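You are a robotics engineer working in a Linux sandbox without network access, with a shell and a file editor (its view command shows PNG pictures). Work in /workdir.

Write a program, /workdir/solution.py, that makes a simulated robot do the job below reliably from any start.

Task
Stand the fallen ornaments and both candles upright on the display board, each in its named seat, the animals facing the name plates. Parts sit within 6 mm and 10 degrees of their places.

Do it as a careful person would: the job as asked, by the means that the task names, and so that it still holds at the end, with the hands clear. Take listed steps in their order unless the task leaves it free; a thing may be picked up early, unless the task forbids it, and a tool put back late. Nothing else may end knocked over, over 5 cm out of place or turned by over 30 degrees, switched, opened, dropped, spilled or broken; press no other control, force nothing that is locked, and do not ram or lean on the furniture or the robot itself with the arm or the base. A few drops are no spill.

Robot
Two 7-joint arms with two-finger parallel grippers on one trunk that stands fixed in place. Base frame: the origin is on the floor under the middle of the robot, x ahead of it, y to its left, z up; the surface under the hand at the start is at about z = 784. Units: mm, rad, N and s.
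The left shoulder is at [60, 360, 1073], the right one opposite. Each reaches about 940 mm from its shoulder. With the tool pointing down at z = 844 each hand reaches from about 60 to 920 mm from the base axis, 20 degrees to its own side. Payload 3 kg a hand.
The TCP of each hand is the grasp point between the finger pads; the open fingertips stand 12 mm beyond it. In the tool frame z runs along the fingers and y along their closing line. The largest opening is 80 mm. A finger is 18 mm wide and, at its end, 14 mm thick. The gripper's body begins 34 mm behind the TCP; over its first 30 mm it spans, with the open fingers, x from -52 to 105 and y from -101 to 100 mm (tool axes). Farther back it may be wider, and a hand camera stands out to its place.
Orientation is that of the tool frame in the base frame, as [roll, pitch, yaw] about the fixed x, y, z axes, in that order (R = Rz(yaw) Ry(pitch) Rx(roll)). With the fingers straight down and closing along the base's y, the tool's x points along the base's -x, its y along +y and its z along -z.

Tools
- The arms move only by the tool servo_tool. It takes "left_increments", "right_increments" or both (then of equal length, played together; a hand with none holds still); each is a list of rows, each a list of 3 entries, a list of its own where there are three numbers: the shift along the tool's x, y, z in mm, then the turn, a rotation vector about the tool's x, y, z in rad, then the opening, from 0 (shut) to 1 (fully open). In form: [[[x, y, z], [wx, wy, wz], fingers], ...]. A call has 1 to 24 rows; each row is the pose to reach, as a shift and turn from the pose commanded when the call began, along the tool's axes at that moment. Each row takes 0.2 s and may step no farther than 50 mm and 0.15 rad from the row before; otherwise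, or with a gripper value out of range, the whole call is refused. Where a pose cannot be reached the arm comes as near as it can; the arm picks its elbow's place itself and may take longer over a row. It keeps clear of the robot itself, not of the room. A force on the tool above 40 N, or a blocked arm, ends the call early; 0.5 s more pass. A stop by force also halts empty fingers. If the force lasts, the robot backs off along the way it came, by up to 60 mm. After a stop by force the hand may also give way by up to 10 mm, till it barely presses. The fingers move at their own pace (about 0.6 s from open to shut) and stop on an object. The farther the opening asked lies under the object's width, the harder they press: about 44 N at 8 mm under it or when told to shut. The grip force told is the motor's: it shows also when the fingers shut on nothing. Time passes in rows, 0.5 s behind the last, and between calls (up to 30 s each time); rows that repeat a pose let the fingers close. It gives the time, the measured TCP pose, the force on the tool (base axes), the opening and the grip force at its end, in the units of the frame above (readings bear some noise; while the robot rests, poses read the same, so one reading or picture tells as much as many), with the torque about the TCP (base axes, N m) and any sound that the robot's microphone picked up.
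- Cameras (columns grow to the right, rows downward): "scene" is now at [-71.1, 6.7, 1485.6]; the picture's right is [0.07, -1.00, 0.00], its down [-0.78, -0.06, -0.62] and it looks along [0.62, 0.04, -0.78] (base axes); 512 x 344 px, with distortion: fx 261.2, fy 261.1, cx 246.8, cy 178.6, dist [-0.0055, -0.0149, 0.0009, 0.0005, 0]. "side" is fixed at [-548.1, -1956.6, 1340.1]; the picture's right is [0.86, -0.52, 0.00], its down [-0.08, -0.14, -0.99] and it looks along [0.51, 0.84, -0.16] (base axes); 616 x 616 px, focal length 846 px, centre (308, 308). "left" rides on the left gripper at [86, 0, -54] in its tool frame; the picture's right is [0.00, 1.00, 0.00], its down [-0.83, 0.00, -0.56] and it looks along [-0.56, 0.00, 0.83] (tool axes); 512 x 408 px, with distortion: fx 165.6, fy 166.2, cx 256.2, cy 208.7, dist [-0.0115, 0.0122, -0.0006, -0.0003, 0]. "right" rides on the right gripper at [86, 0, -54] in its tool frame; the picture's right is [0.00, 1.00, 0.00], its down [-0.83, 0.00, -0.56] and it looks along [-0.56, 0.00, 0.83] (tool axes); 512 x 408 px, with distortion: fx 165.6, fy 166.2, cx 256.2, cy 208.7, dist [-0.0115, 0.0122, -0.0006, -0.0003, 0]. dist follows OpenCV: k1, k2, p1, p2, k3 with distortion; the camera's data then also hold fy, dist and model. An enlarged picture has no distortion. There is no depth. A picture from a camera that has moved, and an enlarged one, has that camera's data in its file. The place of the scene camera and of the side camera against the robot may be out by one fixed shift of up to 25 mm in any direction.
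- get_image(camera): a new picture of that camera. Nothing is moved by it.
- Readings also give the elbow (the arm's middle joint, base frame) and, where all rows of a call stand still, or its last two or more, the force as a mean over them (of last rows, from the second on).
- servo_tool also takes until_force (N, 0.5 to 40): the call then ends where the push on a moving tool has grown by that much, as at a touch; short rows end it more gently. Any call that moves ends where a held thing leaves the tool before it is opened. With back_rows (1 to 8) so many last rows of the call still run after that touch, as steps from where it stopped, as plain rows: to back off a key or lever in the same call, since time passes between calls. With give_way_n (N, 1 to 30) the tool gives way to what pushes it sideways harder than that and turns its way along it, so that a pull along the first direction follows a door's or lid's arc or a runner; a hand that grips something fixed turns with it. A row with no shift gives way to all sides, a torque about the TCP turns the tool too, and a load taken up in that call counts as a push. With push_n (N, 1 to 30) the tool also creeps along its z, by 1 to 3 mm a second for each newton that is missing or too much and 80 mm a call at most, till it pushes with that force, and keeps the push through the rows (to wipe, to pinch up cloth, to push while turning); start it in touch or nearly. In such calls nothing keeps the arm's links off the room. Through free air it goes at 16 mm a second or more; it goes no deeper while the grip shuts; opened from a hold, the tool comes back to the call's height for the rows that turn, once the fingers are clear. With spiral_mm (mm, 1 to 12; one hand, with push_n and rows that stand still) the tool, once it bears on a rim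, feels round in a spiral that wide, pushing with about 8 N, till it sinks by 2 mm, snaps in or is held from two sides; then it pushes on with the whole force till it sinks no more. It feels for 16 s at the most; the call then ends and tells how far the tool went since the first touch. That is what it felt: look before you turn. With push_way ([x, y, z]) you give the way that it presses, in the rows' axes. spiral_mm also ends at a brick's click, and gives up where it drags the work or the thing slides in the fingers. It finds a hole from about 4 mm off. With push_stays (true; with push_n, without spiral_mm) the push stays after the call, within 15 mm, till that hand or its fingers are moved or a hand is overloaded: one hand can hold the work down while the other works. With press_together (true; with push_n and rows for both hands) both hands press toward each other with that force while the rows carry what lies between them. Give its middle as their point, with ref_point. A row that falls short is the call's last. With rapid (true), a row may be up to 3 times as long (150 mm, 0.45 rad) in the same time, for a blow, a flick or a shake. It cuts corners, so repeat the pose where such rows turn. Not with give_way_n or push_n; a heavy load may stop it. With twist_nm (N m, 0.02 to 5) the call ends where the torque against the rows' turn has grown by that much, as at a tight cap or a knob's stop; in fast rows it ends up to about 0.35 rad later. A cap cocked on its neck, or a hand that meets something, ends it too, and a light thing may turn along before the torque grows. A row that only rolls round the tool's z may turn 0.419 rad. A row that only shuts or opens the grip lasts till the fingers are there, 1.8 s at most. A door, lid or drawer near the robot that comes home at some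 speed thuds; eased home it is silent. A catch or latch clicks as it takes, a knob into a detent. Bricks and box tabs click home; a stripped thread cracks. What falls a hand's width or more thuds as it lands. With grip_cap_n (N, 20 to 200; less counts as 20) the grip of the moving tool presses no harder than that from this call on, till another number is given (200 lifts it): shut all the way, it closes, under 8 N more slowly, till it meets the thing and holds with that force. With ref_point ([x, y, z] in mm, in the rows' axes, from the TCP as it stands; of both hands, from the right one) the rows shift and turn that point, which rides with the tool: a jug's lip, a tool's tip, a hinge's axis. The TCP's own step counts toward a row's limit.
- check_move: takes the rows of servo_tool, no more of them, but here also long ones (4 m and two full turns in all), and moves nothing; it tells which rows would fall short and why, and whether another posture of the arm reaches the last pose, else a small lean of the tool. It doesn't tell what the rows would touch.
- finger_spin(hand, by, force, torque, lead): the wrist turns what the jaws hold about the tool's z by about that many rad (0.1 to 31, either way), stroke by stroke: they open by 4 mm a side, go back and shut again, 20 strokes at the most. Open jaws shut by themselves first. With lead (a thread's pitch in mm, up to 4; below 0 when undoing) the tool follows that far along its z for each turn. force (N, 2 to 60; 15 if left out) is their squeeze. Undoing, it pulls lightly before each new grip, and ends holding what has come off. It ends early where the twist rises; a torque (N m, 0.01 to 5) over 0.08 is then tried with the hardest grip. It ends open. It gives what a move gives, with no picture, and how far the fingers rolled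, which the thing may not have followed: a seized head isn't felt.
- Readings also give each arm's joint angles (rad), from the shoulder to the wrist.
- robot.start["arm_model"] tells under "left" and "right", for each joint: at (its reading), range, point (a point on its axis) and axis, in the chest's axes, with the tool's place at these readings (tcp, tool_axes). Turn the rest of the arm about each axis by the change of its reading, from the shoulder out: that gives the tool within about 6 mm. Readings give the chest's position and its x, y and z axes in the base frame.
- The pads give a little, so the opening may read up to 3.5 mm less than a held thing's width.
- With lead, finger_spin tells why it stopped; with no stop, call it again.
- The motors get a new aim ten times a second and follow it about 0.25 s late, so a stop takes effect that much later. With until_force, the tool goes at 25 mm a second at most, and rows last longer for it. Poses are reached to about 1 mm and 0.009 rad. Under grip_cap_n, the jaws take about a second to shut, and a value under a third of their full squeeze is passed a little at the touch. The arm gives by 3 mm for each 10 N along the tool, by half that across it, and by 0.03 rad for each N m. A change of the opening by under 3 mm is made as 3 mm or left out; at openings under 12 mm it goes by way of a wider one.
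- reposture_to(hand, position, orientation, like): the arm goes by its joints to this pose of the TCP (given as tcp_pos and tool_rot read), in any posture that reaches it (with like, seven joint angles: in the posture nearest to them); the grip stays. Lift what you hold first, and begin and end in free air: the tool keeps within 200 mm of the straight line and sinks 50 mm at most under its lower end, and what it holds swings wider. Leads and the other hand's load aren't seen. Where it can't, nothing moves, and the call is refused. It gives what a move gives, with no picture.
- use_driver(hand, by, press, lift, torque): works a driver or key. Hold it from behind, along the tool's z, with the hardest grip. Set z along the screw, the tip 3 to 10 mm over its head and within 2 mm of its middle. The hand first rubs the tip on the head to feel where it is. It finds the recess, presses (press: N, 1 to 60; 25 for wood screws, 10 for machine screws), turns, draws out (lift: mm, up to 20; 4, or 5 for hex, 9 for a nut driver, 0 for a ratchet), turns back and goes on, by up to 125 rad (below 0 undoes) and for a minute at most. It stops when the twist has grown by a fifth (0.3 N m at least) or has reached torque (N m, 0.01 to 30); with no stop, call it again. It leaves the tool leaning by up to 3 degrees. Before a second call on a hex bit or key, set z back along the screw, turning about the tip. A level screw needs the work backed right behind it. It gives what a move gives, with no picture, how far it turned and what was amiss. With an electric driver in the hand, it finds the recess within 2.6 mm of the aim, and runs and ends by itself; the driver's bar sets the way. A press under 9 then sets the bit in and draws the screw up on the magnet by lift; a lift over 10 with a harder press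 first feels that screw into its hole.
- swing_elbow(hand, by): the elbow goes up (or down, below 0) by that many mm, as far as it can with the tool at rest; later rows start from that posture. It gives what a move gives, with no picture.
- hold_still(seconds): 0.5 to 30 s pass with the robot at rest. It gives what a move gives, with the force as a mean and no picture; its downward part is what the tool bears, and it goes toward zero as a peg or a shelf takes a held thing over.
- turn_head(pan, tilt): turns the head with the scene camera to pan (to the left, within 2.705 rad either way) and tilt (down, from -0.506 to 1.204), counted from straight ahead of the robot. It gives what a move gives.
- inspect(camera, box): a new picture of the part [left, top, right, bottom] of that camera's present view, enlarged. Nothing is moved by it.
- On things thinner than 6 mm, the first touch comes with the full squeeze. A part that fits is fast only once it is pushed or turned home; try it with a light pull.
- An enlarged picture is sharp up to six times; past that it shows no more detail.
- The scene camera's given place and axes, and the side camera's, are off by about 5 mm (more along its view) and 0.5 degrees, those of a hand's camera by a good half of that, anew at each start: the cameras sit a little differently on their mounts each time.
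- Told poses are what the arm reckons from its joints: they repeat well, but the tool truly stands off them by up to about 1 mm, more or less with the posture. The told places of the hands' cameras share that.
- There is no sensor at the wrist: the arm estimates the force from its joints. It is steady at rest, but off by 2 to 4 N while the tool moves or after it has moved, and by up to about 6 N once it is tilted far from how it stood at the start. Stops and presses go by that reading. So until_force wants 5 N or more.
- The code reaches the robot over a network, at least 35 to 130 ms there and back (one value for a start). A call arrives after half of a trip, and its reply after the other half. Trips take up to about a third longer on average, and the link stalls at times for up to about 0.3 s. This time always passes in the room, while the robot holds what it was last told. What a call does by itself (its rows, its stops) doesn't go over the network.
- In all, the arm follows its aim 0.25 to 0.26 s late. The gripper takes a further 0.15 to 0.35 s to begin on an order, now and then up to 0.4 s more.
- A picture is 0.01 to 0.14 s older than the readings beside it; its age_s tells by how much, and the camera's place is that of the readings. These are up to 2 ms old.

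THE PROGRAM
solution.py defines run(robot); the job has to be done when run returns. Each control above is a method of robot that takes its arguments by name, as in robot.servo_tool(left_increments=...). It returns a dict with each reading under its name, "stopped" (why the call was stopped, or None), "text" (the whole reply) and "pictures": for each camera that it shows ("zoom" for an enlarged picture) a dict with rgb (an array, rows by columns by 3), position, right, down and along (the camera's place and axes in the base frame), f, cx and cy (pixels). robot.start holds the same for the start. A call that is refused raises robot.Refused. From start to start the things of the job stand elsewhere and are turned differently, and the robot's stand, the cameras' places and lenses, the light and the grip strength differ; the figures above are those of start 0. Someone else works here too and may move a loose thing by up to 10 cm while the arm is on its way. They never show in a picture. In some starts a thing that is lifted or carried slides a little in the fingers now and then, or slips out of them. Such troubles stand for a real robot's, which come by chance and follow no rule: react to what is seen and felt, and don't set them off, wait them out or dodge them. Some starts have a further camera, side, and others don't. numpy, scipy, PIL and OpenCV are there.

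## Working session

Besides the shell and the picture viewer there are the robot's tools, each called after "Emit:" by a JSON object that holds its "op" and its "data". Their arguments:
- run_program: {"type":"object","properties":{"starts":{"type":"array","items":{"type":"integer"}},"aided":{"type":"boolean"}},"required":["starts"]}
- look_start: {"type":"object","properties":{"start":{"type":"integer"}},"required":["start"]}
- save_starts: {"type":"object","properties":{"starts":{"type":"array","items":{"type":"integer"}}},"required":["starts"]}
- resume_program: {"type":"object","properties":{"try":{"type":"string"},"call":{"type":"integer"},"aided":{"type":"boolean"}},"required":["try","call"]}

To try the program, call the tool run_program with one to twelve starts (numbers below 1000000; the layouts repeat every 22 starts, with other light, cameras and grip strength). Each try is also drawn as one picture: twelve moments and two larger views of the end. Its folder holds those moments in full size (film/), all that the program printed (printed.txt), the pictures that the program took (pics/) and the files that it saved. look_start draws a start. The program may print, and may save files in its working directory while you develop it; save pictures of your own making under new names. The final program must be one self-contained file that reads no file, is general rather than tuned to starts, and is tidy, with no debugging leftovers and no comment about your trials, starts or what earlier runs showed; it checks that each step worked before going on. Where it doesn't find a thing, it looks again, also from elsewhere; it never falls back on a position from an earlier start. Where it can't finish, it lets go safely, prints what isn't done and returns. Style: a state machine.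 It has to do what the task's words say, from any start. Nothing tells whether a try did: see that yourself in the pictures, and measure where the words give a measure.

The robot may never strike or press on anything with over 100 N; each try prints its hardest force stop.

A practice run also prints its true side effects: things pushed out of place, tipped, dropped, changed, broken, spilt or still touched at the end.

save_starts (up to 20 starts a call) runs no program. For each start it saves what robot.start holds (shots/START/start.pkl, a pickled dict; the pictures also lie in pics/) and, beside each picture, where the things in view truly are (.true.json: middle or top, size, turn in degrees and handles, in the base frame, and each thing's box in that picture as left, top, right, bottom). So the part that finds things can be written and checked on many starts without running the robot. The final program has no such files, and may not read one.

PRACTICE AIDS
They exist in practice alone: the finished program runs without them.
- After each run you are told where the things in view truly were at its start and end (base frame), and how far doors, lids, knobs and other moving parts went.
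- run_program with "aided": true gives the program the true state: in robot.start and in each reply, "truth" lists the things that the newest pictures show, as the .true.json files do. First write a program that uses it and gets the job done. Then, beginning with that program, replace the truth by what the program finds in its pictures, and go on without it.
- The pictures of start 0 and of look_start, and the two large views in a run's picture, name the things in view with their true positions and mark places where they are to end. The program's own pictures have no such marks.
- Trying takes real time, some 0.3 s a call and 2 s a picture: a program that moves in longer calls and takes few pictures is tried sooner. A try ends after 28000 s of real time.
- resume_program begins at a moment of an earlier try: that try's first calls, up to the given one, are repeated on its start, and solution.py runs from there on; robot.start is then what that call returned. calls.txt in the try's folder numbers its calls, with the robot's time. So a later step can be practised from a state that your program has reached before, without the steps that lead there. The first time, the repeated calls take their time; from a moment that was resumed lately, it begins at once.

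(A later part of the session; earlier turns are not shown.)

View /workdir/viz/m.png

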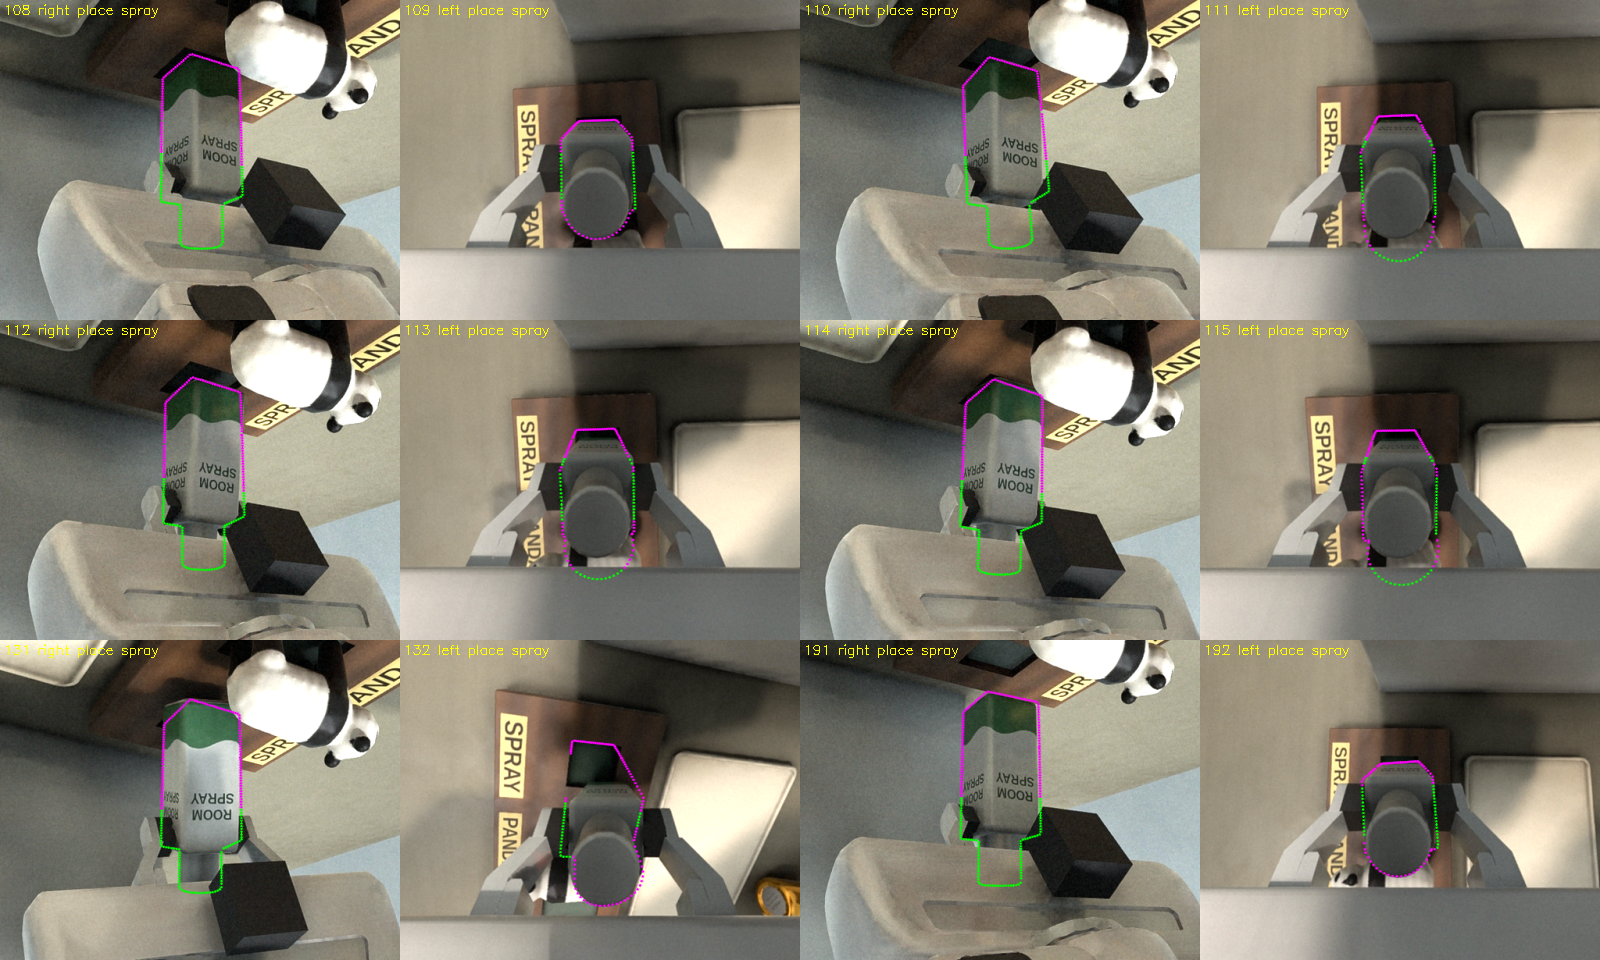

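```bash
cd /workdir && cat > dev/chain.py <<'EOF'
# chains held fits over recorded runs; args: name run...
name=sys.argv[1]; sh=SHAPES[name]; KEY={'spray':'spray','candle':'gold candle','flowers':'flower pot'}.get(name,name)
MID={'flowers':np.array([-50.2,-40.3,163.5])}.get(name,sh.centre); E=[]; VERB='-v' in sys.argv
for run in [a for a in sys.argv[2:] if a[0]!='-']:
    d=load_rec(run); V=d['views']; idx=[i for i,r in enumerate(V) if r.get('fitted',(0,))[0]==name][::2]; last=None; out=[]
    for i in idx:
        c=cell_at(d,i); vs=[d['view'](i),d['view'](i+1)]; h=V[i+1]['cam']; tool,w=V[i]['hands'][h][:2]; rec=inverse(tool)@V[i]['hands'][h][4]
        if last is None or departs(rec,last,0.05,0.05): own=rec; new='*'
        else: new=' '
        last=inverse(tool)@V[i]['fitted'][1]; bel=tool@own
        for v in vs: v.camera.cell=c
        tr=[t for t in V[i+1]['truth'] or () if KEY in t['name']]; scr=c.screens(); t=time.time()
        f=HELD(sh,bel,tool,w,vs,scr); own=inverse(tool)@f
        if not tr: continue
        tr=min(tr,key=lambda t:np.linalg.norm(t['centre']-f[:3,3])); off=np.array([518,round((c.board[1,3]-5)/10)*10+5,801])-c.board[:3,3]
        mid=apply(f,MID) if name=='flowers' else apply(f,sh.centre)
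        e=mid+off-tr['centre']; et=math.acos(min(1,f[2,2]))/DEG-tr['tilt']; E.append((*e,et)); out.append((np.linalg.norm(e[:2]),abs(et)))
        if VERB: print(run[2:],i,new,h[0],w,np.array([agreement(sh,f,v,scr) for v in vs]),'mv',six(inverse(tool)@f@inverse(bel)@tool).round(1),'err',e.round(1),'tilt',round(et+tr['tilt']),tr['tilt'],'yaw',round(math.atan2(f[1,0],f[0,0])/DEG),tr['yaw'],f'{time.time()-t:.1f}s')
    if out: print(run,len(out),'xy',np.mean(out,0)[0].round(1),np.max(out,0)[0].round(1),'tilt',np.mean(out,0)[1].round(1),np.max(out,0)[1].round(1)); sys.stdout.flush()
E=np.array(E); print('ALL',len(E),'mean',E.mean(0),'rms',np.sqrt((E**2).mean(0)),'med',np.median(np.abs(E),0))
EOF
cat > /tmp/h0.py <<'EOF'
HELD=lambda sh,bel,tool,w,vs,scr: fit_held(sh,bel,backed(tool,-PAD_MIDDLE),vs,scr)
EOF
cat /tmp/h0.py dev/chain.py > /tmp/c0.py; cat tools/run.sh; time tools/run.sh /tmp/c0.py spray 029_start{1,2,3,4,5,6,8,13}
```

```text
#!/bin/bash
# usage: tools/run.sh script.py args : runs the script after all modules and the offline helpers
f=$1; shift; cat /workdir/src/*.py /workdir/dev/offline.py /workdir/dev/fake.py $f > /tmp/all_$$.py; OMP_NUM_THREADS=1 OPENBLAS_NUM_THREADS=1 python3 /tmp/all_$$.py "$@"
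029_start1 7 xy 2.0 3.3 tilt 1.1 4.4
029_start2 9 xy 1.4 2.5 tilt 0.8 3.1
029_start3 14 xy 1.6 2.8 tilt 0.8 5.5
029_start4 8 xy 1.3 1.9 tilt 0.8 1.8
029_start5 9 xy 3.5 6.8 tilt 3.1 7.9
029_start6 16 xy 1.8 3.0 tilt 0.9 3.2
029_start8 58 xy 1.6 3.1 tilt 1.4 6.5
029_start13 6 xy 2.1 3.6 tilt 0.5 0.7
ALL 127 mean [-0.18  1.13  0.76  0.06] rms [1.34 1.53 1.97 1.93] med [0.77 1.33 1.48 0.69]
real	1m40.886s
user	1m27.233s
sys	0m13.575s
```

```bash
cd /workdir && cat dev/big.py; grep -n "load spray" runs/029_start{1,2,3,4,5,6,13}/log.txt | awk '{print $1,$4,$5}' | tr '\n' ' ' | cut -c1-1800; tools/run.sh dev/big.py 029_start8 84 85 108 109 191 192
```

```text
d=load_rec(sys.argv[1]); ims=[]
for a in sys.argv[2:]:
    i=int(a); v=d['view'](i); name,f=v.rec['fitted']
    im=v.rgb[:,:,::-1].copy(); im=(255*(im/255.)**.6).astype(np.uint8)
    p=SHAPES[name].outline(f,v.eye)[0]; u=v.pixels(p); lo,hi=np.maximum(u.min(0)-40,0).astype(int),np.minimum(u.max(0)+40,v.size).astype(int)
    k=520/max(hi-lo); im=cv2.resize(im[lo[1]:hi[1],lo[0]:hi[0]],None,fx=k,fy=k,interpolation=cv2.INTER_CUBIC)
    for q in ((u[::3]-lo+.5)*k-.5): cv2.circle(im,tuple(np.clip(q*8,-9999,9999).astype(int)),7,(255,0,255),-1,cv2.LINE_AA,3)
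    cv2.putText(im,f"{i}",(3,14),0,.45,(0,255,255),1); ims.append(np.pad(im,((0,521-im.shape[0]),(0,521-im.shape[1]),(0,0))))
while len(ims)%3: ims.append(ims[0]*0)
cv2.imwrite('/workdir/viz/m.png',np.vstack([np.hstack(ims[i:i+3]) for i in range(0,len(ims),3)]))
runs/029_start1/log.txt:82: [64, 65] runs/029_start1/log.txt:83: [66, 67] runs/029_start1/log.txt:87: [68, 69] runs/029_start1/log.txt:105: [79, 80] runs/029_start1/log.txt:106: [81, 82] runs/029_start1/log.txt:107: [83, 84] runs/029_start1/log.txt:111: [85, 86] runs/029_start2/log.txt:147: [93, 94] runs/029_start2/log.txt:148: [95, 96] runs/029_start2/log.txt:154: [98, 99] runs/029_start2/log.txt:155: [100, 101] runs/029_start2/log.txt:159: [102, 103] runs/029_start2/log.txt:177: [113, 114] runs/029_start2/log.txt:178: [115, 116] runs/029_start2/log.txt:179: [117, 118] runs/029_start2/log.txt:183: [119, 120] runs/029_start3/log.txt:123: [83, 84] runs/029_start3/log.txt:124: [85, 86] runs/029_start3/log.txt:128: [87, 88] runs/029_start3/log.txt:145: [96, 97] runs/029_start3/log.txt:146: [98, 99] runs/029_start3/log.txt:147: [100, 101] runs/029_start3/log.txt:151: [102, 103] runs/029_start3/log.txt:152: [104, 105] runs/029_start3/log.txt:156: [106, 107] runs/029_start3/log.txt:158: [108, 109] runs/029_start3/log.txt:159: [110, 111] runs/029_start3/log.txt:163: [112, 113] runs/029_start3/log.txt:164: [114, 115] runs/029_start3/log.txt:169: [116, 117] runs/029_start4/log.txt:80: [65, 66] runs/029_start4/log.txt:81: [67, 68] runs/029_start4/log.txt:82: [69, 70] runs/029_start4/log.txt:86: [71, 72] runs/029_start4/log.txt:104: [86, 87] runs/029_start4/log.txt:105: [88, 89] runs/029_start4/log.txt:106: [90, 91] runs/029_start4/log.txt:110: [92, 93] runs/029_start5/log.txt:89: [73, 74] runs/029_start5/log.txt:90: [75, 76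] runs/029_start5/log.txt:96: [78, 79] runs/029_start5/log.txt:97: [80, 81] runs/029_start5/log.txt:98: [82, 83] runs/029_start5/log.txt:102: [84, 85] runs/029_start5/log.txt:120: [95, 96] runs/029_start5/log.txt:121: [97, 98] runs/029_start5/log.txt:125: [99, 
```

View /workdir/viz/m.png

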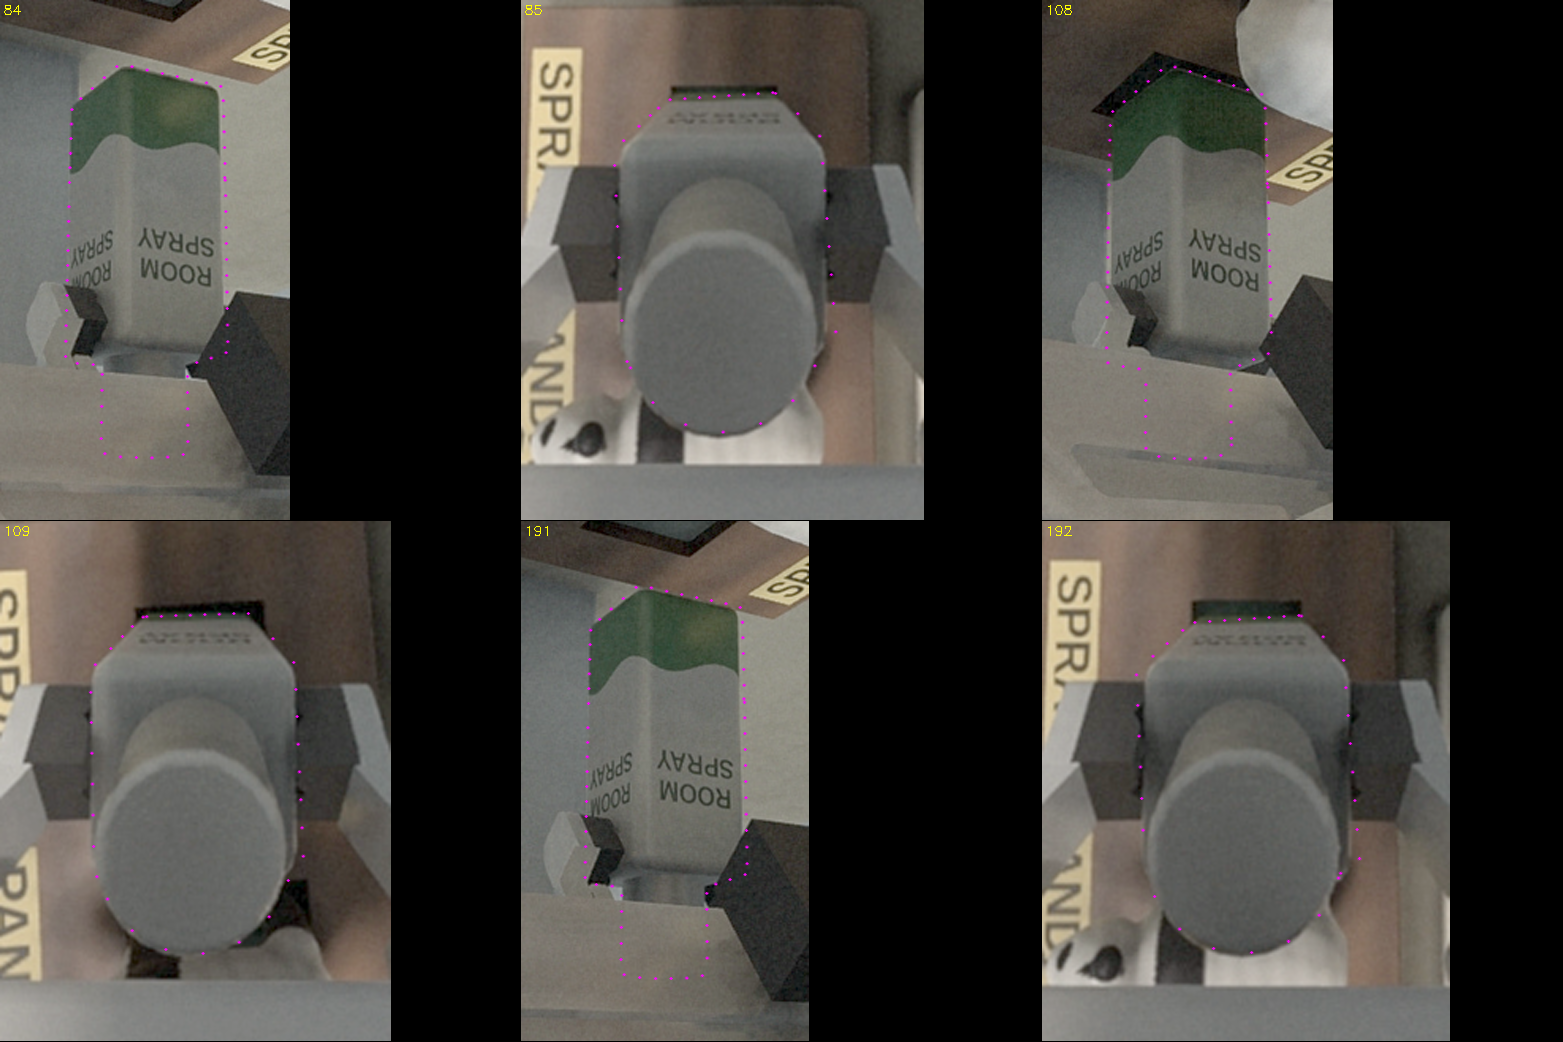

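```bash
cd /workdir && cat > /tmp/sf.py <<'EOF'
groups=[]
for run in [f'029_start{k}' for k in (1,2,3,4,5,6,8,13)]:
    d=load_rec(run); V=d['views']
    idx=[i for i,r in enumerate(V) if r['tag']=='verify spray' or (r['tag']=='place spray' and 'fitted' not in r and r['cam']!='scene')]
    for i in idx[::2]:
        if i+2<len(V) and V[i+1]['cam']!='scene':
            p=[p for n,p in V[i+2]['things'] if n=='spray'][0]
            if p is not None:
                c=cell_at(d,i); vs=[d['view'](i),d['view'](i+1)]
                for v in vs: v.camera=type('C',(),dict(cell=c,hand=True,error=v.camera.error,cast=v.camera.cast))()
                groups.append((vs,p,c.screens(c.things[3])))
print(len(groups))
def make(r=1.5,hb=17.4,ht=17.6,top=80.7,cr=12.1,cb=2.0,ct=107.8,rb=None):
    rb=rb or r
    return Shape([("green", SQUARE, [(hb-r, 0, r, r), (ht-r, 0, 28.0, r)]),("white", SQUARE, [(ht-r, 0, 30.0, r), (ht-r, 0, top-r, r)]),
        ("grey", ROUND, [(cr-1.2, 0, 82.0, 1.2), (cr-cb, 0, ct-cb, cb)])],"green", ((0, 0), (90, 0)),[], folds=4)
def score(sh):
    S=[]
    for vs,p,scr in groups:
        f=fit(sh,p,vs,SEATED_PLAY,scr,(3,2,1.5,1.2))
        for v in vs:
            pts,n,m=visible_outline(sh,f,v,scr)
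            if len(pts)>20:
                o,c=v.edges(pts,n,2,m); S.append((c*np.exp(-.5*(o/.4)**2)).mean())
    return np.mean(S)
base=dict(r=3.0)
for k,vals in dict(r=(1.5,2.2,3,3.7,4.5),hb=(17.1,17.4,17.7),ht=(17.2,17.4,17.6,17.9),top=(80,80.7,81.5,82.5),cr=(11.6,11.9,12.1,12.4),cb=(1,1.5,2),ct=(107,107.8,108.5)).items():
    s=[score(make(**{**base,k:v})) for v in vals]; base[k]=vals[int(np.argmax(s))]; print(k,vals,np.round(s,3)*100); sys.stdout.flush()
print(base)
EOF
time tools/run.sh /tmp/sf.py
```

```text
17
r (1.5, 2.2, 3, 3.7, 4.5) [47.1 46.4 43.1 37.9 31.5]
hb (17.1, 17.4, 17.7) [47.7 47.1 46.3]
ht (17.2, 17.4, 17.6, 17.9) [42.6 43.8 47.7 48.7]
top (80, 80.7, 81.5, 82.5) [49.  48.7 47.3 44.7]
cr (11.6, 11.9, 12.1, 12.4) [47.3 48.8 49.  47. ]
cb (1, 1.5, 2) [48.2 48.4 49. ]
ct (107, 107.8, 108.5) [48.3 49.  47.3]
{'r': 1.5, 'hb': 17.1, 'ht': 17.9, 'top': 80, 'cr': 12.1, 'cb': 2, 'ct': 107.8}
real	0m15.185s
user	0m14.805s
sys	0m0.368s
```

```bash
cd /workdir && cat > /tmp/h1.py <<'EOF'
import os
SQUARED_PLAY=np.array([4,1.5,4,0.004,0.15,0.004]); SNUG=np.array(eval(os.environ.get('SNUG','[1.2,1.2,1.2,0.004,0.012,0.004]'))); BON=float(os.environ.get('BON',0.1))
if os.environ.get('CR'):
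    def spray_creases():
        side=[([(17,17,4),(17.2,17.2,78)],[X,Y],'corner')]
        out=[(ends@turn(Z,yaw),faces@turn(Z,yaw),kind) for yaw in range(0,360,90) for ends,faces,kind in side] if 'v' in os.environ['CR'] else []
        out+=[(np.array([(10.6,-2.8,107.5),(10.6,2.8,107.5)])@turn(Z,yaw),np.array([Z,X+.3*Z])@turn(Z,yaw),'corner') for yaw in range(0,360,30)] if 'c' in os.environ['CR'] else []
        return out
    SHAPES['spray'].creases=spray_creases()
def fit_held(shape, believed, pads, views, screens, square):
    def tried(guess, reaches=NEAR_SEARCH, play=SQUARED_PLAY if square else HELD_PLAY):
        frame = fit(shape, guess, views, play, screens, reaches, pads)
        score = np.average([agreement(shape, frame, view, screens) for view in views], weights=(1 if shape.leafy else 2, 1))
        return score - np.dot(difference(believed, frame, gripped), (0.003, 0.0015)), frame

    def slipped(across, along, swing):
        return pads @ pose(turn(Y, swing), (across, 0, along)) @ inverse(pads) @ believed

    def best():
        return max(found, key=lambda one: one[0])

    gripped = apply(inverse(believed), pads[:3, 3])
    found = [(0.33, believed), tried(believed), tried(believed, WIDE_SEARCH)]
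    if square and BON:
        s,f=tried(believed,NEAR_SEARCH[2:],SNUG); found.append((s+BON,f))
    if best()[0] < GOOD and abs(unit(views[0].eye - pads[:3, 3]) @ pads[:3, 1]) > 0.3:
        frames = [slipped(0, 0, swing) for swing in range(-40, 41, 8)]
        found += [tried(guess) for guess in best_matches(views[0], shape, frames, gripped, pads[:3, 1], screens, 3)]
    if best()[0] < (GOOD if shape.leafy else DOUBTFUL):
        found += [tried(slipped(*slip), (8, *NEAR_SEARCH)) for slip in itertools.product((0, 8, -8), (0, 6, -6), (0, 9, -9))]
        found.append(tried(best()[1]))
    return best()[1]
HELD=lambda sh,bel,tool,w,vs,scr: fit_held(sh,bel,backed(tool,-PAD_MIDDLE),vs,scr,True)
EOF
cat /tmp/h1.py dev/chain.py > /tmp/c1.py; R="029_start1 029_start2 029_start3 029_start4 029_start5 029_start6 029_start8 029_start13"; (BON=0 tools/run.sh /tmp/c1.py spray $R > /tmp/o1.txt & BON=0.08 tools/run.sh /tmp/c1.py spray $R > /tmp/o2.txt; wait; BON=0 CR=vc tools/run.sh /tmp/c1.py spray $R > /tmp/o3.txt & BON=0.08 CR=vc tools/run.sh /tmp/c1.py spray $R > /tmp/o4.txt; wait); tail -n 9 /tmp/o[1-4].txt
```

```text
==> /tmp/o1.txt <==
029_start1 7 xy 1.8 3.3 tilt 0.9 2.5
029_start2 9 xy 1.3 2.0 tilt 0.8 2.3
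029_start3 14 xy 1.6 2.7 tilt 0.5 0.9
029_start4 8 xy 1.1 1.7 tilt 1.1 3.0
029_start5 9 xy 1.1 2.2 tilt 1.4 4.0
029_start6 16 xy 1.8 2.7 tilt 0.6 1.9
029_start8 58 xy 1.5 2.7 tilt 1.5 6.4
029_start13 6 xy 2.0 3.7 tilt 0.4 0.5
ALL 127 mean [-0.05  1.02  0.63 -0.1 ] rms [0.89 1.41 1.66 1.66] med [0.62 1.21 1.05 0.73]

==> /tmp/o2.txt <==
029_start1 7 xy 1.5 3.2 tilt 0.6 1.3
029_start2 9 xy 1.3 1.9 tilt 0.4 0.9
029_start3 14 xy 1.6 2.8 tilt 0.5 0.9
029_start4 8 xy 0.9 1.2 tilt 0.5 1.0
029_start5 9 xy 1.1 2.0 tilt 1.0 1.9
029_start6 16 xy 1.7 2.8 tilt 0.5 1.7
029_start8 58 xy 1.6 2.7 tilt 0.7 2.9
029_start13 6 xy 1.8 3.1 tilt 0.3 0.4
ALL 127 mean [-0.09  1.13  0.34 -0.13] rms [0.75 1.47 1.34 0.79] med [0.47 1.27 0.85 0.52]

==> /tmp/o3.txt <==
029_start1 7 xy 2.0 2.4 tilt 0.7 1.4
029_start2 9 xy 1.8 2.7 tilt 1.0 3.0
029_start3 14 xy 1.8 3.0 tilt 0.5 1.7
029_start4 8 xy 1.6 2.2 tilt 0.8 1.6
029_start5 9 xy 1.6 2.1 tilt 0.9 1.5
029_start6 16 xy 2.2 3.5 tilt 0.5 1.3
029_start8 58 xy 2.2 4.1 tilt 0.9 3.0
029_start13 6 xy 2.1 3.9 tilt 0.5 1.1
ALL 127 mean [0.06 1.55 0.95 0.38] rms [0.91 1.91 1.65 0.93] med [0.78 1.81 1.16 0.65]

==> /tmp/o4.txt <==
029_start1 7 xy 1.5 2.7 tilt 0.5 1.0
029_start2 9 xy 2.1 3.2 tilt 1.6 3.1
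029_start3 14 xy 1.7 3.0 tilt 0.5 1.3
029_start4 8 xy 0.9 1.2 tilt 0.4 0.7
029_start5 9 xy 1.4 2.0 tilt 0.8 1.5
029_start6 16 xy 1.9 3.0 tilt 0.4 1.2
029_start8 58 xy 2.0 3.1 tilt 0.9 1.8
029_start13 6 xy 1.8 3.1 tilt 0.3 0.5
ALL 127 mean [0.01 1.29 1.1  0.45] rms [0.84 1.75 1.77 0.94] med [0.71 1.67 1.64 0.62]
```

```bash
cd /workdir && (BON=0.08 tools/run.sh /tmp/c1.py spray 029_start1 029_start3 029_start6 029_start13 -v > /tmp/o1.txt &  BON=0.08 tools/run.sh /tmp/c1.py spray 029_start2 029_start4 029_start5 -v > /tmp/o2.txt; wait); cat /tmp/o1.txt /tmp/o2.txt | cut -c1-150; python3 - <<'EOF'
import json
for t in json.load(open('/workdir/shots/13/pics/000_scene.true.json'))['things']:
    if 'spray' in t['name'].lower() or 'board' in t['name']: print(t)
print(json.load(open('/workdir/shots/13/pics/000_scene.true.json')).keys())
EOF
```

```text
9_start1 64 * l 34.9 [0.51 0.35] mv [-2.3 -1.2  1.4  0.   1.6  0.1] err [-1.6  0.9 -1. ] tilt 2 1 yaw 0 0.0 0.9s
9_start1 66   l 34.9 [0.57 0.25] mv [-1.1 -0.6  0.9  0.  -1.  -0.1] err [-2.1  2.4 -2.1] tilt 1 1 yaw -5 -4.0 0.9s
9_start1 68   l 34.9 [0.64 0.46] mv [-1.   0.7 -0.   0.1 -0.8 -0.1] err [-1.1  1.5 -2.4] tilt 1 1 yaw -5 -5.0 1.2s
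9_start1 79 * l 34.9 [0.69 0.75] mv [ 0.2  0.6  1.  -0.1  1.5  0. ] err [-0.3  0.2  2. ] tilt 1 0 yaw 0 0.0 0.5s
9_start1 81   l 34.9 [0.68 0.79] mv [ 0.1  0.1  1.1  0.1  0.2 -0. ] err [0.  0.4 1.7] tilt 2 2 yaw -2 -2.0 0.5s
9_start1 83   l 34.9 [0.69 0.84] mv [ 0.2 -0.1  1.1  0.1 -0.2 -0. ] err [0.5 1.  0.3] tilt 1 2 yaw 0 0.0 0.5s
9_start1 85   l 34.9 [0.47 0.67] mv [-0.4 -0.   1.3  0.2 -0.1  0. ] err [-0.   1.5 -0.3] tilt 0 1 yaw -1 -1.0 1.1s
029_start1 7 xy 1.5 3.2 tilt 0.6 1.3
9_start3 83 * l 34.8 [0.71 0.54] mv [-1.5 -0.3  2.1  0.  -0.4 -0. ] err [-0.2 -0.  -0.6] tilt 0 0 yaw 0 0.0 0.5s
9_start3 85   l 34.8 [0.68 0.48] mv [-0.6 -0.   0.5  0.  -0.  -0.3] err [-0.4  0.7 -0.1] tilt 1 0 yaw -1 -1.0 1.1s
9_start3 87   l 34.8 [0.69 0.48] mv [-0.3 -0.2 -0.2  0.1 -0.3 -0.1] err [-0.5  0.5 -0.7] tilt 1 1 yaw 0 0.0 1.0s
9_start3 96 * l 34.5 [0.64 0.61] mv [-5.7  0.1 11.  -0.   0.4 -0.3] err [-0.2 -0.1  2.3] tilt 0 0 yaw 0 0.0 1.2s
9_start3 98   l 34.5 [0.67 0.65] mv [-0.2 -1.   1.1  0.1  0.6 -0.2] err [-0.2  1.6  1.1] tilt 1 0 yaw -2 -2.0 0.5s
9_start3 100   l 34.5 [0.7  0.75] mv [ 0.2 -0.4  0.7  0.  -0.2 -0.2] err [-0.9  1.4  1. ] tilt 0 1 yaw -1 -1.0 0.5s
9_start3 102   l 34.5 [0.64 0.67] mv [-0.4  0.3  0.3  0.2 -0.2 -0.2] err [-1.4  1.9  0.1] tilt 0 1 yaw -1 -2.0 0.5s
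9_start3 104   l 34.5 [0.64 0.64] mv [ 0.3  0.1 -0.1  0.1  0.1 -0. ] err [-1.1  1.7  0.8] tilt 1 1 yaw -2 -3.0 0.5s
9_start3 106   l 34.5 [0.6  0.46] mv [-0.3 -0.1  0.2  0.  -0.  -0.1] err [-1.3  1.3  0.4] tilt 0 1 yaw -1 -2.0 1.3s
9_start3 108   l 34.5 [0.7  0.65] mv [ 0.6  0.2 -0.8  0.2 -0.3 -0.2] err [-1.3  1.5  0.7] tilt 7 7 yaw -1 -3.0 0.5s
9_start3 110   l 34.5 [0.71 0.72] mv [-0.3 -0.   0.4  0.1  0.3 -0.1] err [-0.8  1.6  0.4] tilt 1 0 yaw -1 -2.0 0.5s
9_start3 112   l 34.5 [0.68 0.69] mv [ 0.1 -0.1  0.4  0.2 -0.1 -0.1] err [-1.4  2.2  0.2] tilt 0 1 yaw -1 -3.0 0.5s
9_start3 114   l 34.5 [0.67 0.67] mv [ 0.1 -0.1  0.1  0.1  0.  -0.1] err [-1.4  2.4  0.4] tilt 0 0 yaw -1 -3.0 0.4s
9_start3 116   l 34.5 [0.68 0.5 ] mv [-0.3  0.2 -0.2 -0.  -0.1 -0. ] err [-0.7  1.3  0.3] tilt 0 0 yaw -1 -3.0 0.5s
029_start3 14 xy 1.6 2.8 tilt 0.5 0.9
9_start6 64 * l 35.0 [0.58 0.37] mv [-2.9 -0.6  1.1  0.   0.5 -0.1] err [-0.8  0.7 -0.3] tilt 1 1 yaw 0 0.0 1.2s
9_start6 66   l 35.0 [0.55 0.55] mv [-1.8  0.6  0.3 -0.  -1.  -0.2] err [-0.8  1.  -1.6] tilt 2 1 yaw 3 3.0 1.1s
9_start6 68   l 35.0 [0.54 0.61] mv [-0.5  0.2 -0.2 -0.1 -0.1 -0.1] err [ 0.1  1.3 -3.3] tilt 1 0 yaw 1 1.0 1.2s
9_start6 70   l 35.0 [0.53 0.54] mv [ 0.1 -0.1  0.1  0.  -0.1 -0. ] err [-0.5  0.4 -2.7] tilt 0 1 yaw 0 0.0 1.0s
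9_start6 85 * l 35.0 [0.56 0.78] mv [-0.1  0.5  2.1  0.1  0.5 -0.2] err [-0.2 -0.1  1.1] tilt 0 1 yaw 0 0.0 0.5s
9_start6 87   l 35.0 [0.58 0.76] mv [ 0.3 -0.2  0.8  0.1  1.2 -0. ] err [0.4 1.4 0.9] tilt 1 0 yaw -3 -3.0 0.5s
9_start6 89   l 35.0 [0.63 0.72] mv [ 0.2  0.2  0.5  0.1  0.3 -0. ] err [-0.3  1.7  1. ] tilt 0 2 yaw -1 -1.0 0.5s
9_start6 91   l 35.0 [0.56 0.61] mv [-0.5  0.6  0.5  0.2 -0.6 -0. ] err [0.7 1.1 0.4] tilt 1 1 yaw -4 -4.0 1.0s
9_start6 93   l 35.0 [0.65 0.71] mv [ 0.7 -0.6 -0.   0.   0.1  0. ] err [ 1.   1.9 -0.1] tilt 1 1 yaw -6 -6.0 0.5s
9_start6 95   l 35.0 [0.66 0.73] mv [-0.3 -0.   0.6  0.1  0.6  0. ] err [-0.2  2.8  0.5] tilt 1 1 yaw -3 -3.0 0.5s
9_start6 97   l 35.0 [0.64 0.6 ] mv [-0.   0.1  0.8  0.1 -0.9 -0.1] err [ 0.   2.1 -1.3] tilt 0 1 yaw -3 -4.0 0.4s
9_start6 99   l 35.0 [0.59 0.69] mv [ 1.  -0.  -0.7  0.1 -0.3 -0.2] err [ 0.2  2.6 -0.2] tilt 1 1 yaw -3 -3.0 1.1s
9_start6 101   l 35.0 [0.66 0.69] mv [ 0.   0.9 -1.3  0.2 -0.1 -0.1] err [0.6 2.1 1.5] tilt 5 5 yaw -3 -4.0 0.5s
9_start6 103   l 35.0 [0.67 0.71] mv [ 0.  -0.8  0.3  0.1 -0.  -0.1] err [-0.2  2.2  0.7] tilt 1 1 yaw -2 -3.0 0.5s
9_start6 105   l 35.0 [0.63 0.69] mv [-0.2  0.   0.3  0.   0.1 -0.2] err [0.2 2.6 0.3] tilt 1 1 yaw -1 -3.0 0.5s
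9_start6 107   l 35.0 [0.59 0.57] mv [-0.8  0.7  0.4 -0.1  0.1 -0.1] err [1.  1.9 0.1] tilt 1 1 yaw -2 -3.0 1.1s
029_start6 16 xy 1.7 2.8 tilt 0.5 1.7
9_start13 86 * l 35.0 [0.66 0.68] mv [-1.9 -0.5  0.5  0.1 -0.1 -0.1] err [-0.3  0.3 -0.7] tilt 0 0 yaw 0 0.0 0.4s
9_start13 88   l 35.0 [0.61 0.66] mv [-0.2 -0.1 -0.1  0.  -0.1 -0.1] err [-0.3  0.8 -0.5] tilt 0 0 yaw -2 -2.0 0.5s
9_start13 90   l 35.0 [0.66 0.63] mv [-0.4  0.1  0.   0.  -0.  -0.1] err [-1.   0.2 -0.8] tilt 0 0 yaw -3 -3.0 0.5s
9_start13 102 * r 34.8 [0.79 0.8 ] mv [-3.5  0.7  0.9 -0.2  0.6  0. ] err [-1.1  2.7  0.9] tilt 1 1 yaw 0 0.0 0.5s
9_start13 104   r 34.8 [0.87 0.85] mv [-0.8 -0.3  0.5 -0.1  0.1 -0.1] err [-0.4  2.6  0.4] tilt 1 1 yaw 0 -1.0 0.5s
9_start13 106   r 34.8 [0.5  0.84] mv [ 0.3  0.  -0.4 -0.  -0.5 -0.2] err [-0.4  3.1  0.7] tilt 1 1 yaw -1 -1.0 1.2s
029_start13 6 xy 1.8 3.1 tilt 0.3 0.4
ALL 43 mean [-0.44  1.44  0.03 -0.08] rms [0.82 1.67 1.17 0.62] med [0.53 1.48 0.7  0.43]
9_start2 93 * l 34.6 [0.54 0.42] mv [-14.4   0.2   2.5   0.1   0.3   0.1] err [-0.4 -1.5 -0.6] tilt 0 1 yaw 0 180.0 0.9s
9_start2 95   l 34.6 [0.58 0.32] mv [-0.5 -0.7  0.3  0.2  0.1  0.1] err [-0.4 -0.9 -1.2] tilt 0 1 yaw 0 179.0 0.8s
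9_start2 98   l 34.6 [0.47 0.49] mv [ 0.4  0.4 -0.7  0.2 -0.2  0. ] err [ 0.1 -1.2 -0.9] tilt 1 1 yaw -1 179.0 0.9s
9_start2 100   l 34.6 [0.58 0.49] mv [0.1 0.2 0.2 0.1 0.2 0. ] err [-0.4 -1.8 -0.7] tilt 0 1 yaw -1 179.0 1.0s
9_start2 102   l 34.6 [0.39 0.47] mv [-0.1  0.4 -0.  -0.  -0.1  0.1] err [ 0.1 -1.6 -0.1] tilt 0 1 yaw -1 179.0 1.0s
9_start2 113 * l 34.6 [0.64 0.71] mv [ 0.7  0.5  0.5 -0.2  0.7 -0.1] err [-0.  -0.7  2.7] tilt 1 1 yaw 0 180.0 0.5s
9_start2 115   l 34.6 [0.66 0.77] mv [ 0.7  0.4  1.1  0.3 -0.1  0. ] err [-0.1 -0.1  2.1] tilt 1 1 yaw 0 180.0 0.5s
9_start2 117   l 34.6 [0.68 0.74] mv [ 0.3  0.2  0.2  0.3 -0.2 -0. ] err [1.1 1.5 1.4] tilt 4 4 yaw 0 180.0 0.5s
9_start2 119   l 34.6 [0.61 0.65] mv [-0.3  0.   0.5  0.1  0.5 -0. ] err [1.  1.4 1. ] tilt 1 1 yaw -5 175.0 1.1s
029_start2 9 xy 1.3 1.9 tilt 0.4 0.9
9_start4 65 * l 34.6 [0.58 0.4 ] mv [-2.7 -1.   0.8 -0.   1.   0.1] err [-0.8  0.3  0.3] tilt 1 0 yaw 0 0.0 1.1s
9_start4 67   l 34.6 [0.65 0.67] mv [-1.5  0.4  0.7  0.  -1.2 -0.3] err [-0.8 -0.2 -1.8] tilt 1 1 yaw 3 3.0 0.5s
9_start4 69   l 34.6 [0.6  0.67] mv [-1.   0.1  0.1 -0.  -0.2 -0.1] err [-0.5  0.  -2.7] tilt 0 1 yaw -2 -2.0 0.5s
9_start4 71   l 34.6 [0.63 0.46] mv [-0.1 -0.6 -0.2  0.  -0.  -0.1] err [-1.1  0.2 -2.2] tilt 1 1 yaw -2 -2.0 1.1s
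9_start4 86 * l 34.6 [0.59 0.74] mv [-0.3 -0.6  1.9  0.1  0.3 -0.2] err [-0.9  0.   2.5] tilt 0 1 yaw 0 0.0 0.5s
9_start4 88   l 34.6 [0.62 0.69] mv [ 0.4 -0.2  0.9  0.1 -0.1 -0.1] err [-0.8  0.9  1.3] tilt 0 1 yaw -3 -3.0 0.5s
9_start4 90   l 34.6 [0.7 0.7] mv [ 0.1  0.1  0.2  0.2  0.1 -0.1] err [-0.4  0.9  1.5] tilt 3 3 yaw 0 -1.0 0.5s
9_start4 92   l 34.6 [0.59 0.64] mv [-0.8 -0.1  0.9  0.1  0.6 -0. ] err [-0.5  1.   0.6] tilt 1 1 yaw -3 -4.0 1.1s
029_start4 8 xy 0.9 1.2 tilt 0.5 1.0
9_start5 73 * l 35.1 [0.61 0.32] mv [-2.4 -1.1  1.2  0.1  0.4 -0.2] err [-1.7  1.2  0.3] tilt 0 0 yaw 0 0.0 1.2s
9_start5 75   l 23.2 [0.7 0. ] mv [-15.    1.1  -8.    0.1   1.3   0.2] err [-0.6 -0.4  2.2] tilt 2 0 yaw -1 6.0 4.6s
9_start5 78   l 23.2 [0.67 0.  ] mv [-0.5 -0.1  0.2  0.1  0.1  0.3] err [-0.6 -0.7  2.2] tilt 2 3 yaw -3 3.0 0.9s
9_start5 80   l 23.2 [0.61 0.  ] mv [-0.4 -0.3  0.9  0.   0.   0.3] err [-1.1  0.3  1.3] tilt 7 8 yaw 0 7.0 1.0s
9_start5 82   l 23.2 [0.66 0.  ] mv [-0.6  0.   0.9  0.  -0.9  0.3] err [-0.8  0.5  0.7] tilt 7 9 yaw 0 6.0 0.9s
9_start5 84   l 23.2 [0.67 0.  ] mv [-0.2  0.4 -0.   0.  -0.2  0.1] err [-0.3  0.8 -0. ] tilt 6 8 yaw -1 5.0 0.9s
9_start5 95 * l 35.1 [0.6  0.83] mv [ 0.4  0.   1.5  0.   0.8 -0. ] err [-0.4  0.6  1.7] tilt 1 1 yaw 0 0.0 0.5s
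9_start5 97   l 35.1 [0.78 0.84] mv [ 0.1 -0.2  0.9  0.1  0.5 -0. ] err [0.  0.9 0.9] tilt 0 0 yaw -1 -1.0 0.5s
9_start5 99   l 35.1 [0.57 0.71] mv [-0.  -0.   0.8  0.1  0.2 -0. ] err [-0.3  1.8  0.8] tilt 0 0 yaw -1 -1.0 1.2s
029_start5 9 xy 1.1 2.0 tilt 1.0 1.9
ALL 26 mean [-0.41  0.12  0.51 -0.21] rms [0.71 0.98 1.53 0.81] med [0.49 0.85 1.25 0.51]
{'name': 'room spray bottle', 'centre': [676.0, 73.0, 806.0], 'size': [36.0, 36.0, 108.0], 'yaw': -84.0, 'tilt': 90, 'foot_top_z': [788.0, 824.0], 'box': [225, 120, 234, 142]}
{'name': 'display board', 'centre': [518.0, -85.0, 792.0], 'size': [680.0, 130.0, 17.0], 'yaw': -90.0, 'tilt': 0, 'foot_top_z': [784.0, 801.0], 'box': [178, 146, 357, 177]}
{'name': 'spray button', 'centre': [906.0, 220.0, 996.0], 'handles': [[906.0, 220.0, 998.0]], 'moves': 'slides', 'axis': [0.0, 0.0, -1.0], 'now': -0.0, 'shut_open': [0.0, 2.0]}
dict_keys(['time_s', 'things'])
```

```bash
cd /workdir && cat > /tmp/sf.py <<'EOF'
from scipy.optimize import minimize
groups=[]; STAND=np.array([5,5,.3,.003,.003,.1]); SQ=np.array([3,1.5,3,.004,.02,.004])
for run in [f'029_start{k}' for k in (1,2,3,4,5,6,8,13)]:
    d=load_rec(run); V=d['views']
    def views(ii):
        c=cell_at(d,ii[0]); vs=[d['view'](i) for i in ii]
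        for v in vs: v.camera=type('C',(),dict(cell=c,hand=True,error=v.camera.error,cast=v.camera.cast))()
        return vs,c
    import re
    L=open(f'/workdir/runs/{run}/log.txt').read().split('\n'); nl=0
    for l in L:
        m=re.match(r'\s+locate spray \[(.*?)\] \[(.*?)\].*tilt (\d+)/(\d+)',l)
        if m:
            ii=[i for i in eval('['+m[1]+']') if V[i]['cam']!='scene']; nx=max(eval('['+m[1]+']'))+1
            if len(ii)<2 or min(map(float,m[2].split()[:2]))<.6 or m[4] not in('0','90'): continue
            p=[p for n,p in V[nx]['things'] if n=='spray'][0]
            if p is None:
                h=[h for h in V[nx]['hands'].values() if h[3]=='spray']
                p=[p for n,p in V[nx-1]['things'] if n=='spray'][0]
            if p is None: continue
            vs,c=views(ii); scr=c.screens(c.things[3]); p=fit_resting(SHAPES['spray'],p,vs,scr)
            if m[4]=='0':
                z=c.board[2,3]-(6 if c.on_board(p[:3,3]) else 17)
                if abs(p[2,3]-z)>5: continue
                p=shifted(levelled(p),Z*(z-p[2,3])); groups.append((vs,p,scr,STAND,None))
            else: groups.append((vs,p,scr,LYING_PLAY,None))
        m=re.match(r'\s+load spray \[(.*?)\] \[(.*?)\]',l)
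        if m and min(map(float,m[2].split()))>.6 and nl<4:
            nl+=1; ii=eval('['+m[1]+']'); vs,c=views(ii); tool=V[ii[0]]['hands'][V[ii[1]]['cam']][0]; f=V[ii[0]]['fitted'][1]
            own=inverse(tool)@f; k=np.abs(own[1,:2]).argmax(); y=np.sign(own[1,k])*Y; zz=unit(own[:3,2]*(1,0,1))
            R=tool_pose(own[:3,3],zz,y) if k==1 else tool_pose(own[:3,3],zz,np.cross(zz,y))
            pads=backed(tool,-3); g=apply(inverse(f),pads[:3,3]); f2=tool@R; f2=shifted(f2,pads[:3,3]-apply(f2,g))
            groups.append((vs,fit(SHAPES['spray'],f2,vs,SQ,c.screens(),(3,2,1.5),pads),c.screens(),SQ,pads))
print(len(groups),[sum(g[3] is x for g in groups) for x in (STAND,LYING_PLAY,SQ)])
def make(r=1.5,hb=17.4,ht=17.6,top=80.7,cr=12.1,cl=12.1,cb=2.0,ct=107.8,rt=1.5):
    return Shape([("green", SQUARE, [(hb-r, 0, r, r), (ht*.4+hb*.6-r, 0, 29.5-r, r)]),("white", SQUARE, [(ht*.4+hb*.6-rt, 0, 28.5+rt, rt), (ht-rt, 0, top-rt, rt)]),
        ("grey", ROUND, [(cl-1.2, 0, 82.0, 1.2), (cr-cb, 0, ct-cb, cb)])],"green", ((0, 0), (90, 0)),[], folds=4)
def score(sh):
    S=[]
    for vs,p,scr,play,pads in groups:
        f=fit(sh,p,vs,play,scr,(2.5,1.5,1.2),pads)
        for v in vs:
            pts,n,m=visible_outline(sh,f,v,scr)
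            if len(pts)>20:
                o,c=v.edges(pts,n,2,m); S.append((c*np.exp(-.5*(o/.45)**2)).mean())
    return np.mean(S)
base=dict(r=1.5,hb=17.4,ht=17.6,top=80.7,cr=12.1,cl=12.1,cb=2.0,ct=107.8,rt=1.5); best=score(make(**base)); print(best)
moves=[dict(ht=.2),dict(hb=.2),dict(rt=.6,ht=.15),dict(r=.6,hb=.15),dict(rt=.5),dict(r=.5),dict(top=.6),dict(cr=.2),dict(cl=.3),dict(cb=.5),dict(ct=.5)]
for rnd,k in enumerate((1,1,.5)):
    for mv in moves:
        for sg in (1,-1):
            ok=False
            while True:
                t={a:round(b+sg*k*mv.get(a,0),2) for a,b in base.items()}
                if min(t['r'],t['rt'],t['cb'])<.4: break
                s=score(make(**t))
                if s>best+.0005: base,best,ok=t,s,True
                else: break
            if ok: break
    print(round(best,4),base); sys.stdout.flush()
EOF
time tools/run.sh /tmp/sf.py
```

```text
45 [14, 5, 26]
0.4872228556306544
0.5724 {'r': 2.1, 'hb': 17.15, 'ht': 16.8, 'top': 81.9, 'cr': 12.1, 'cl': 12.1, 'cb': 2.0, 'ct': 107.8, 'rt': 1.0}
0.6144 {'r': 2.7, 'hb': 17.3, 'ht': 17.25, 'top': 82.5, 'cr': 12.1, 'cl': 12.4, 'cb': 2.0, 'ct': 107.8, 'rt': 2.3}
0.6409 {'r': 3.6, 'hb': 17.52, 'ht': 17.54, 'top': 82.5, 'cr': 12.1, 'cl': 12.4, 'cb': 1.5, 'ct': 107.8, 'rt': 3.5}
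real	1m18.896s
user	1m17.952s
sys	0m0.904s
```

```bash
cd /workdir && sed -i "s/^base=dict(.*); best=/base={'r': 3.6, 'hb': 17.52, 'ht': 17.54, 'top': 82.5, 'cr': 12.1, 'cl': 12.4, 'cb': 1.5, 'ct': 107.8, 'rt': 3.5}; best=/; s/enumerate((1,1,.5))/enumerate((1,.5,1,.5))/" /tmp/sf.py && time tools/run.sh /tmp/sf.py
```

```text
45 [14, 5, 26]
0.64086737743977
0.6622 {'r': 3.6, 'hb': 17.32, 'ht': 17.89, 'top': 82.5, 'cr': 12.1, 'cl': 12.4, 'cb': 1.5, 'ct': 107.8, 'rt': 4.1}
0.6665 {'r': 3.6, 'hb': 17.32, 'ht': 18.06, 'top': 82.5, 'cr': 12.1, 'cl': 12.4, 'cb': 1.75, 'ct': 107.8, 'rt': 4.4}
0.6665 {'r': 3.6, 'hb': 17.32, 'ht': 18.06, 'top': 82.5, 'cr': 12.1, 'cl': 12.4, 'cb': 1.75, 'ct': 107.8, 'rt': 4.4}
0.6665 {'r': 3.6, 'hb': 17.32, 'ht': 18.06, 'top': 82.5, 'cr': 12.1, 'cl': 12.4, 'cb': 1.75, 'ct': 107.8, 'rt': 4.4}
real	1m14.981s
user	1m14.226s
sys	0m0.728s
```

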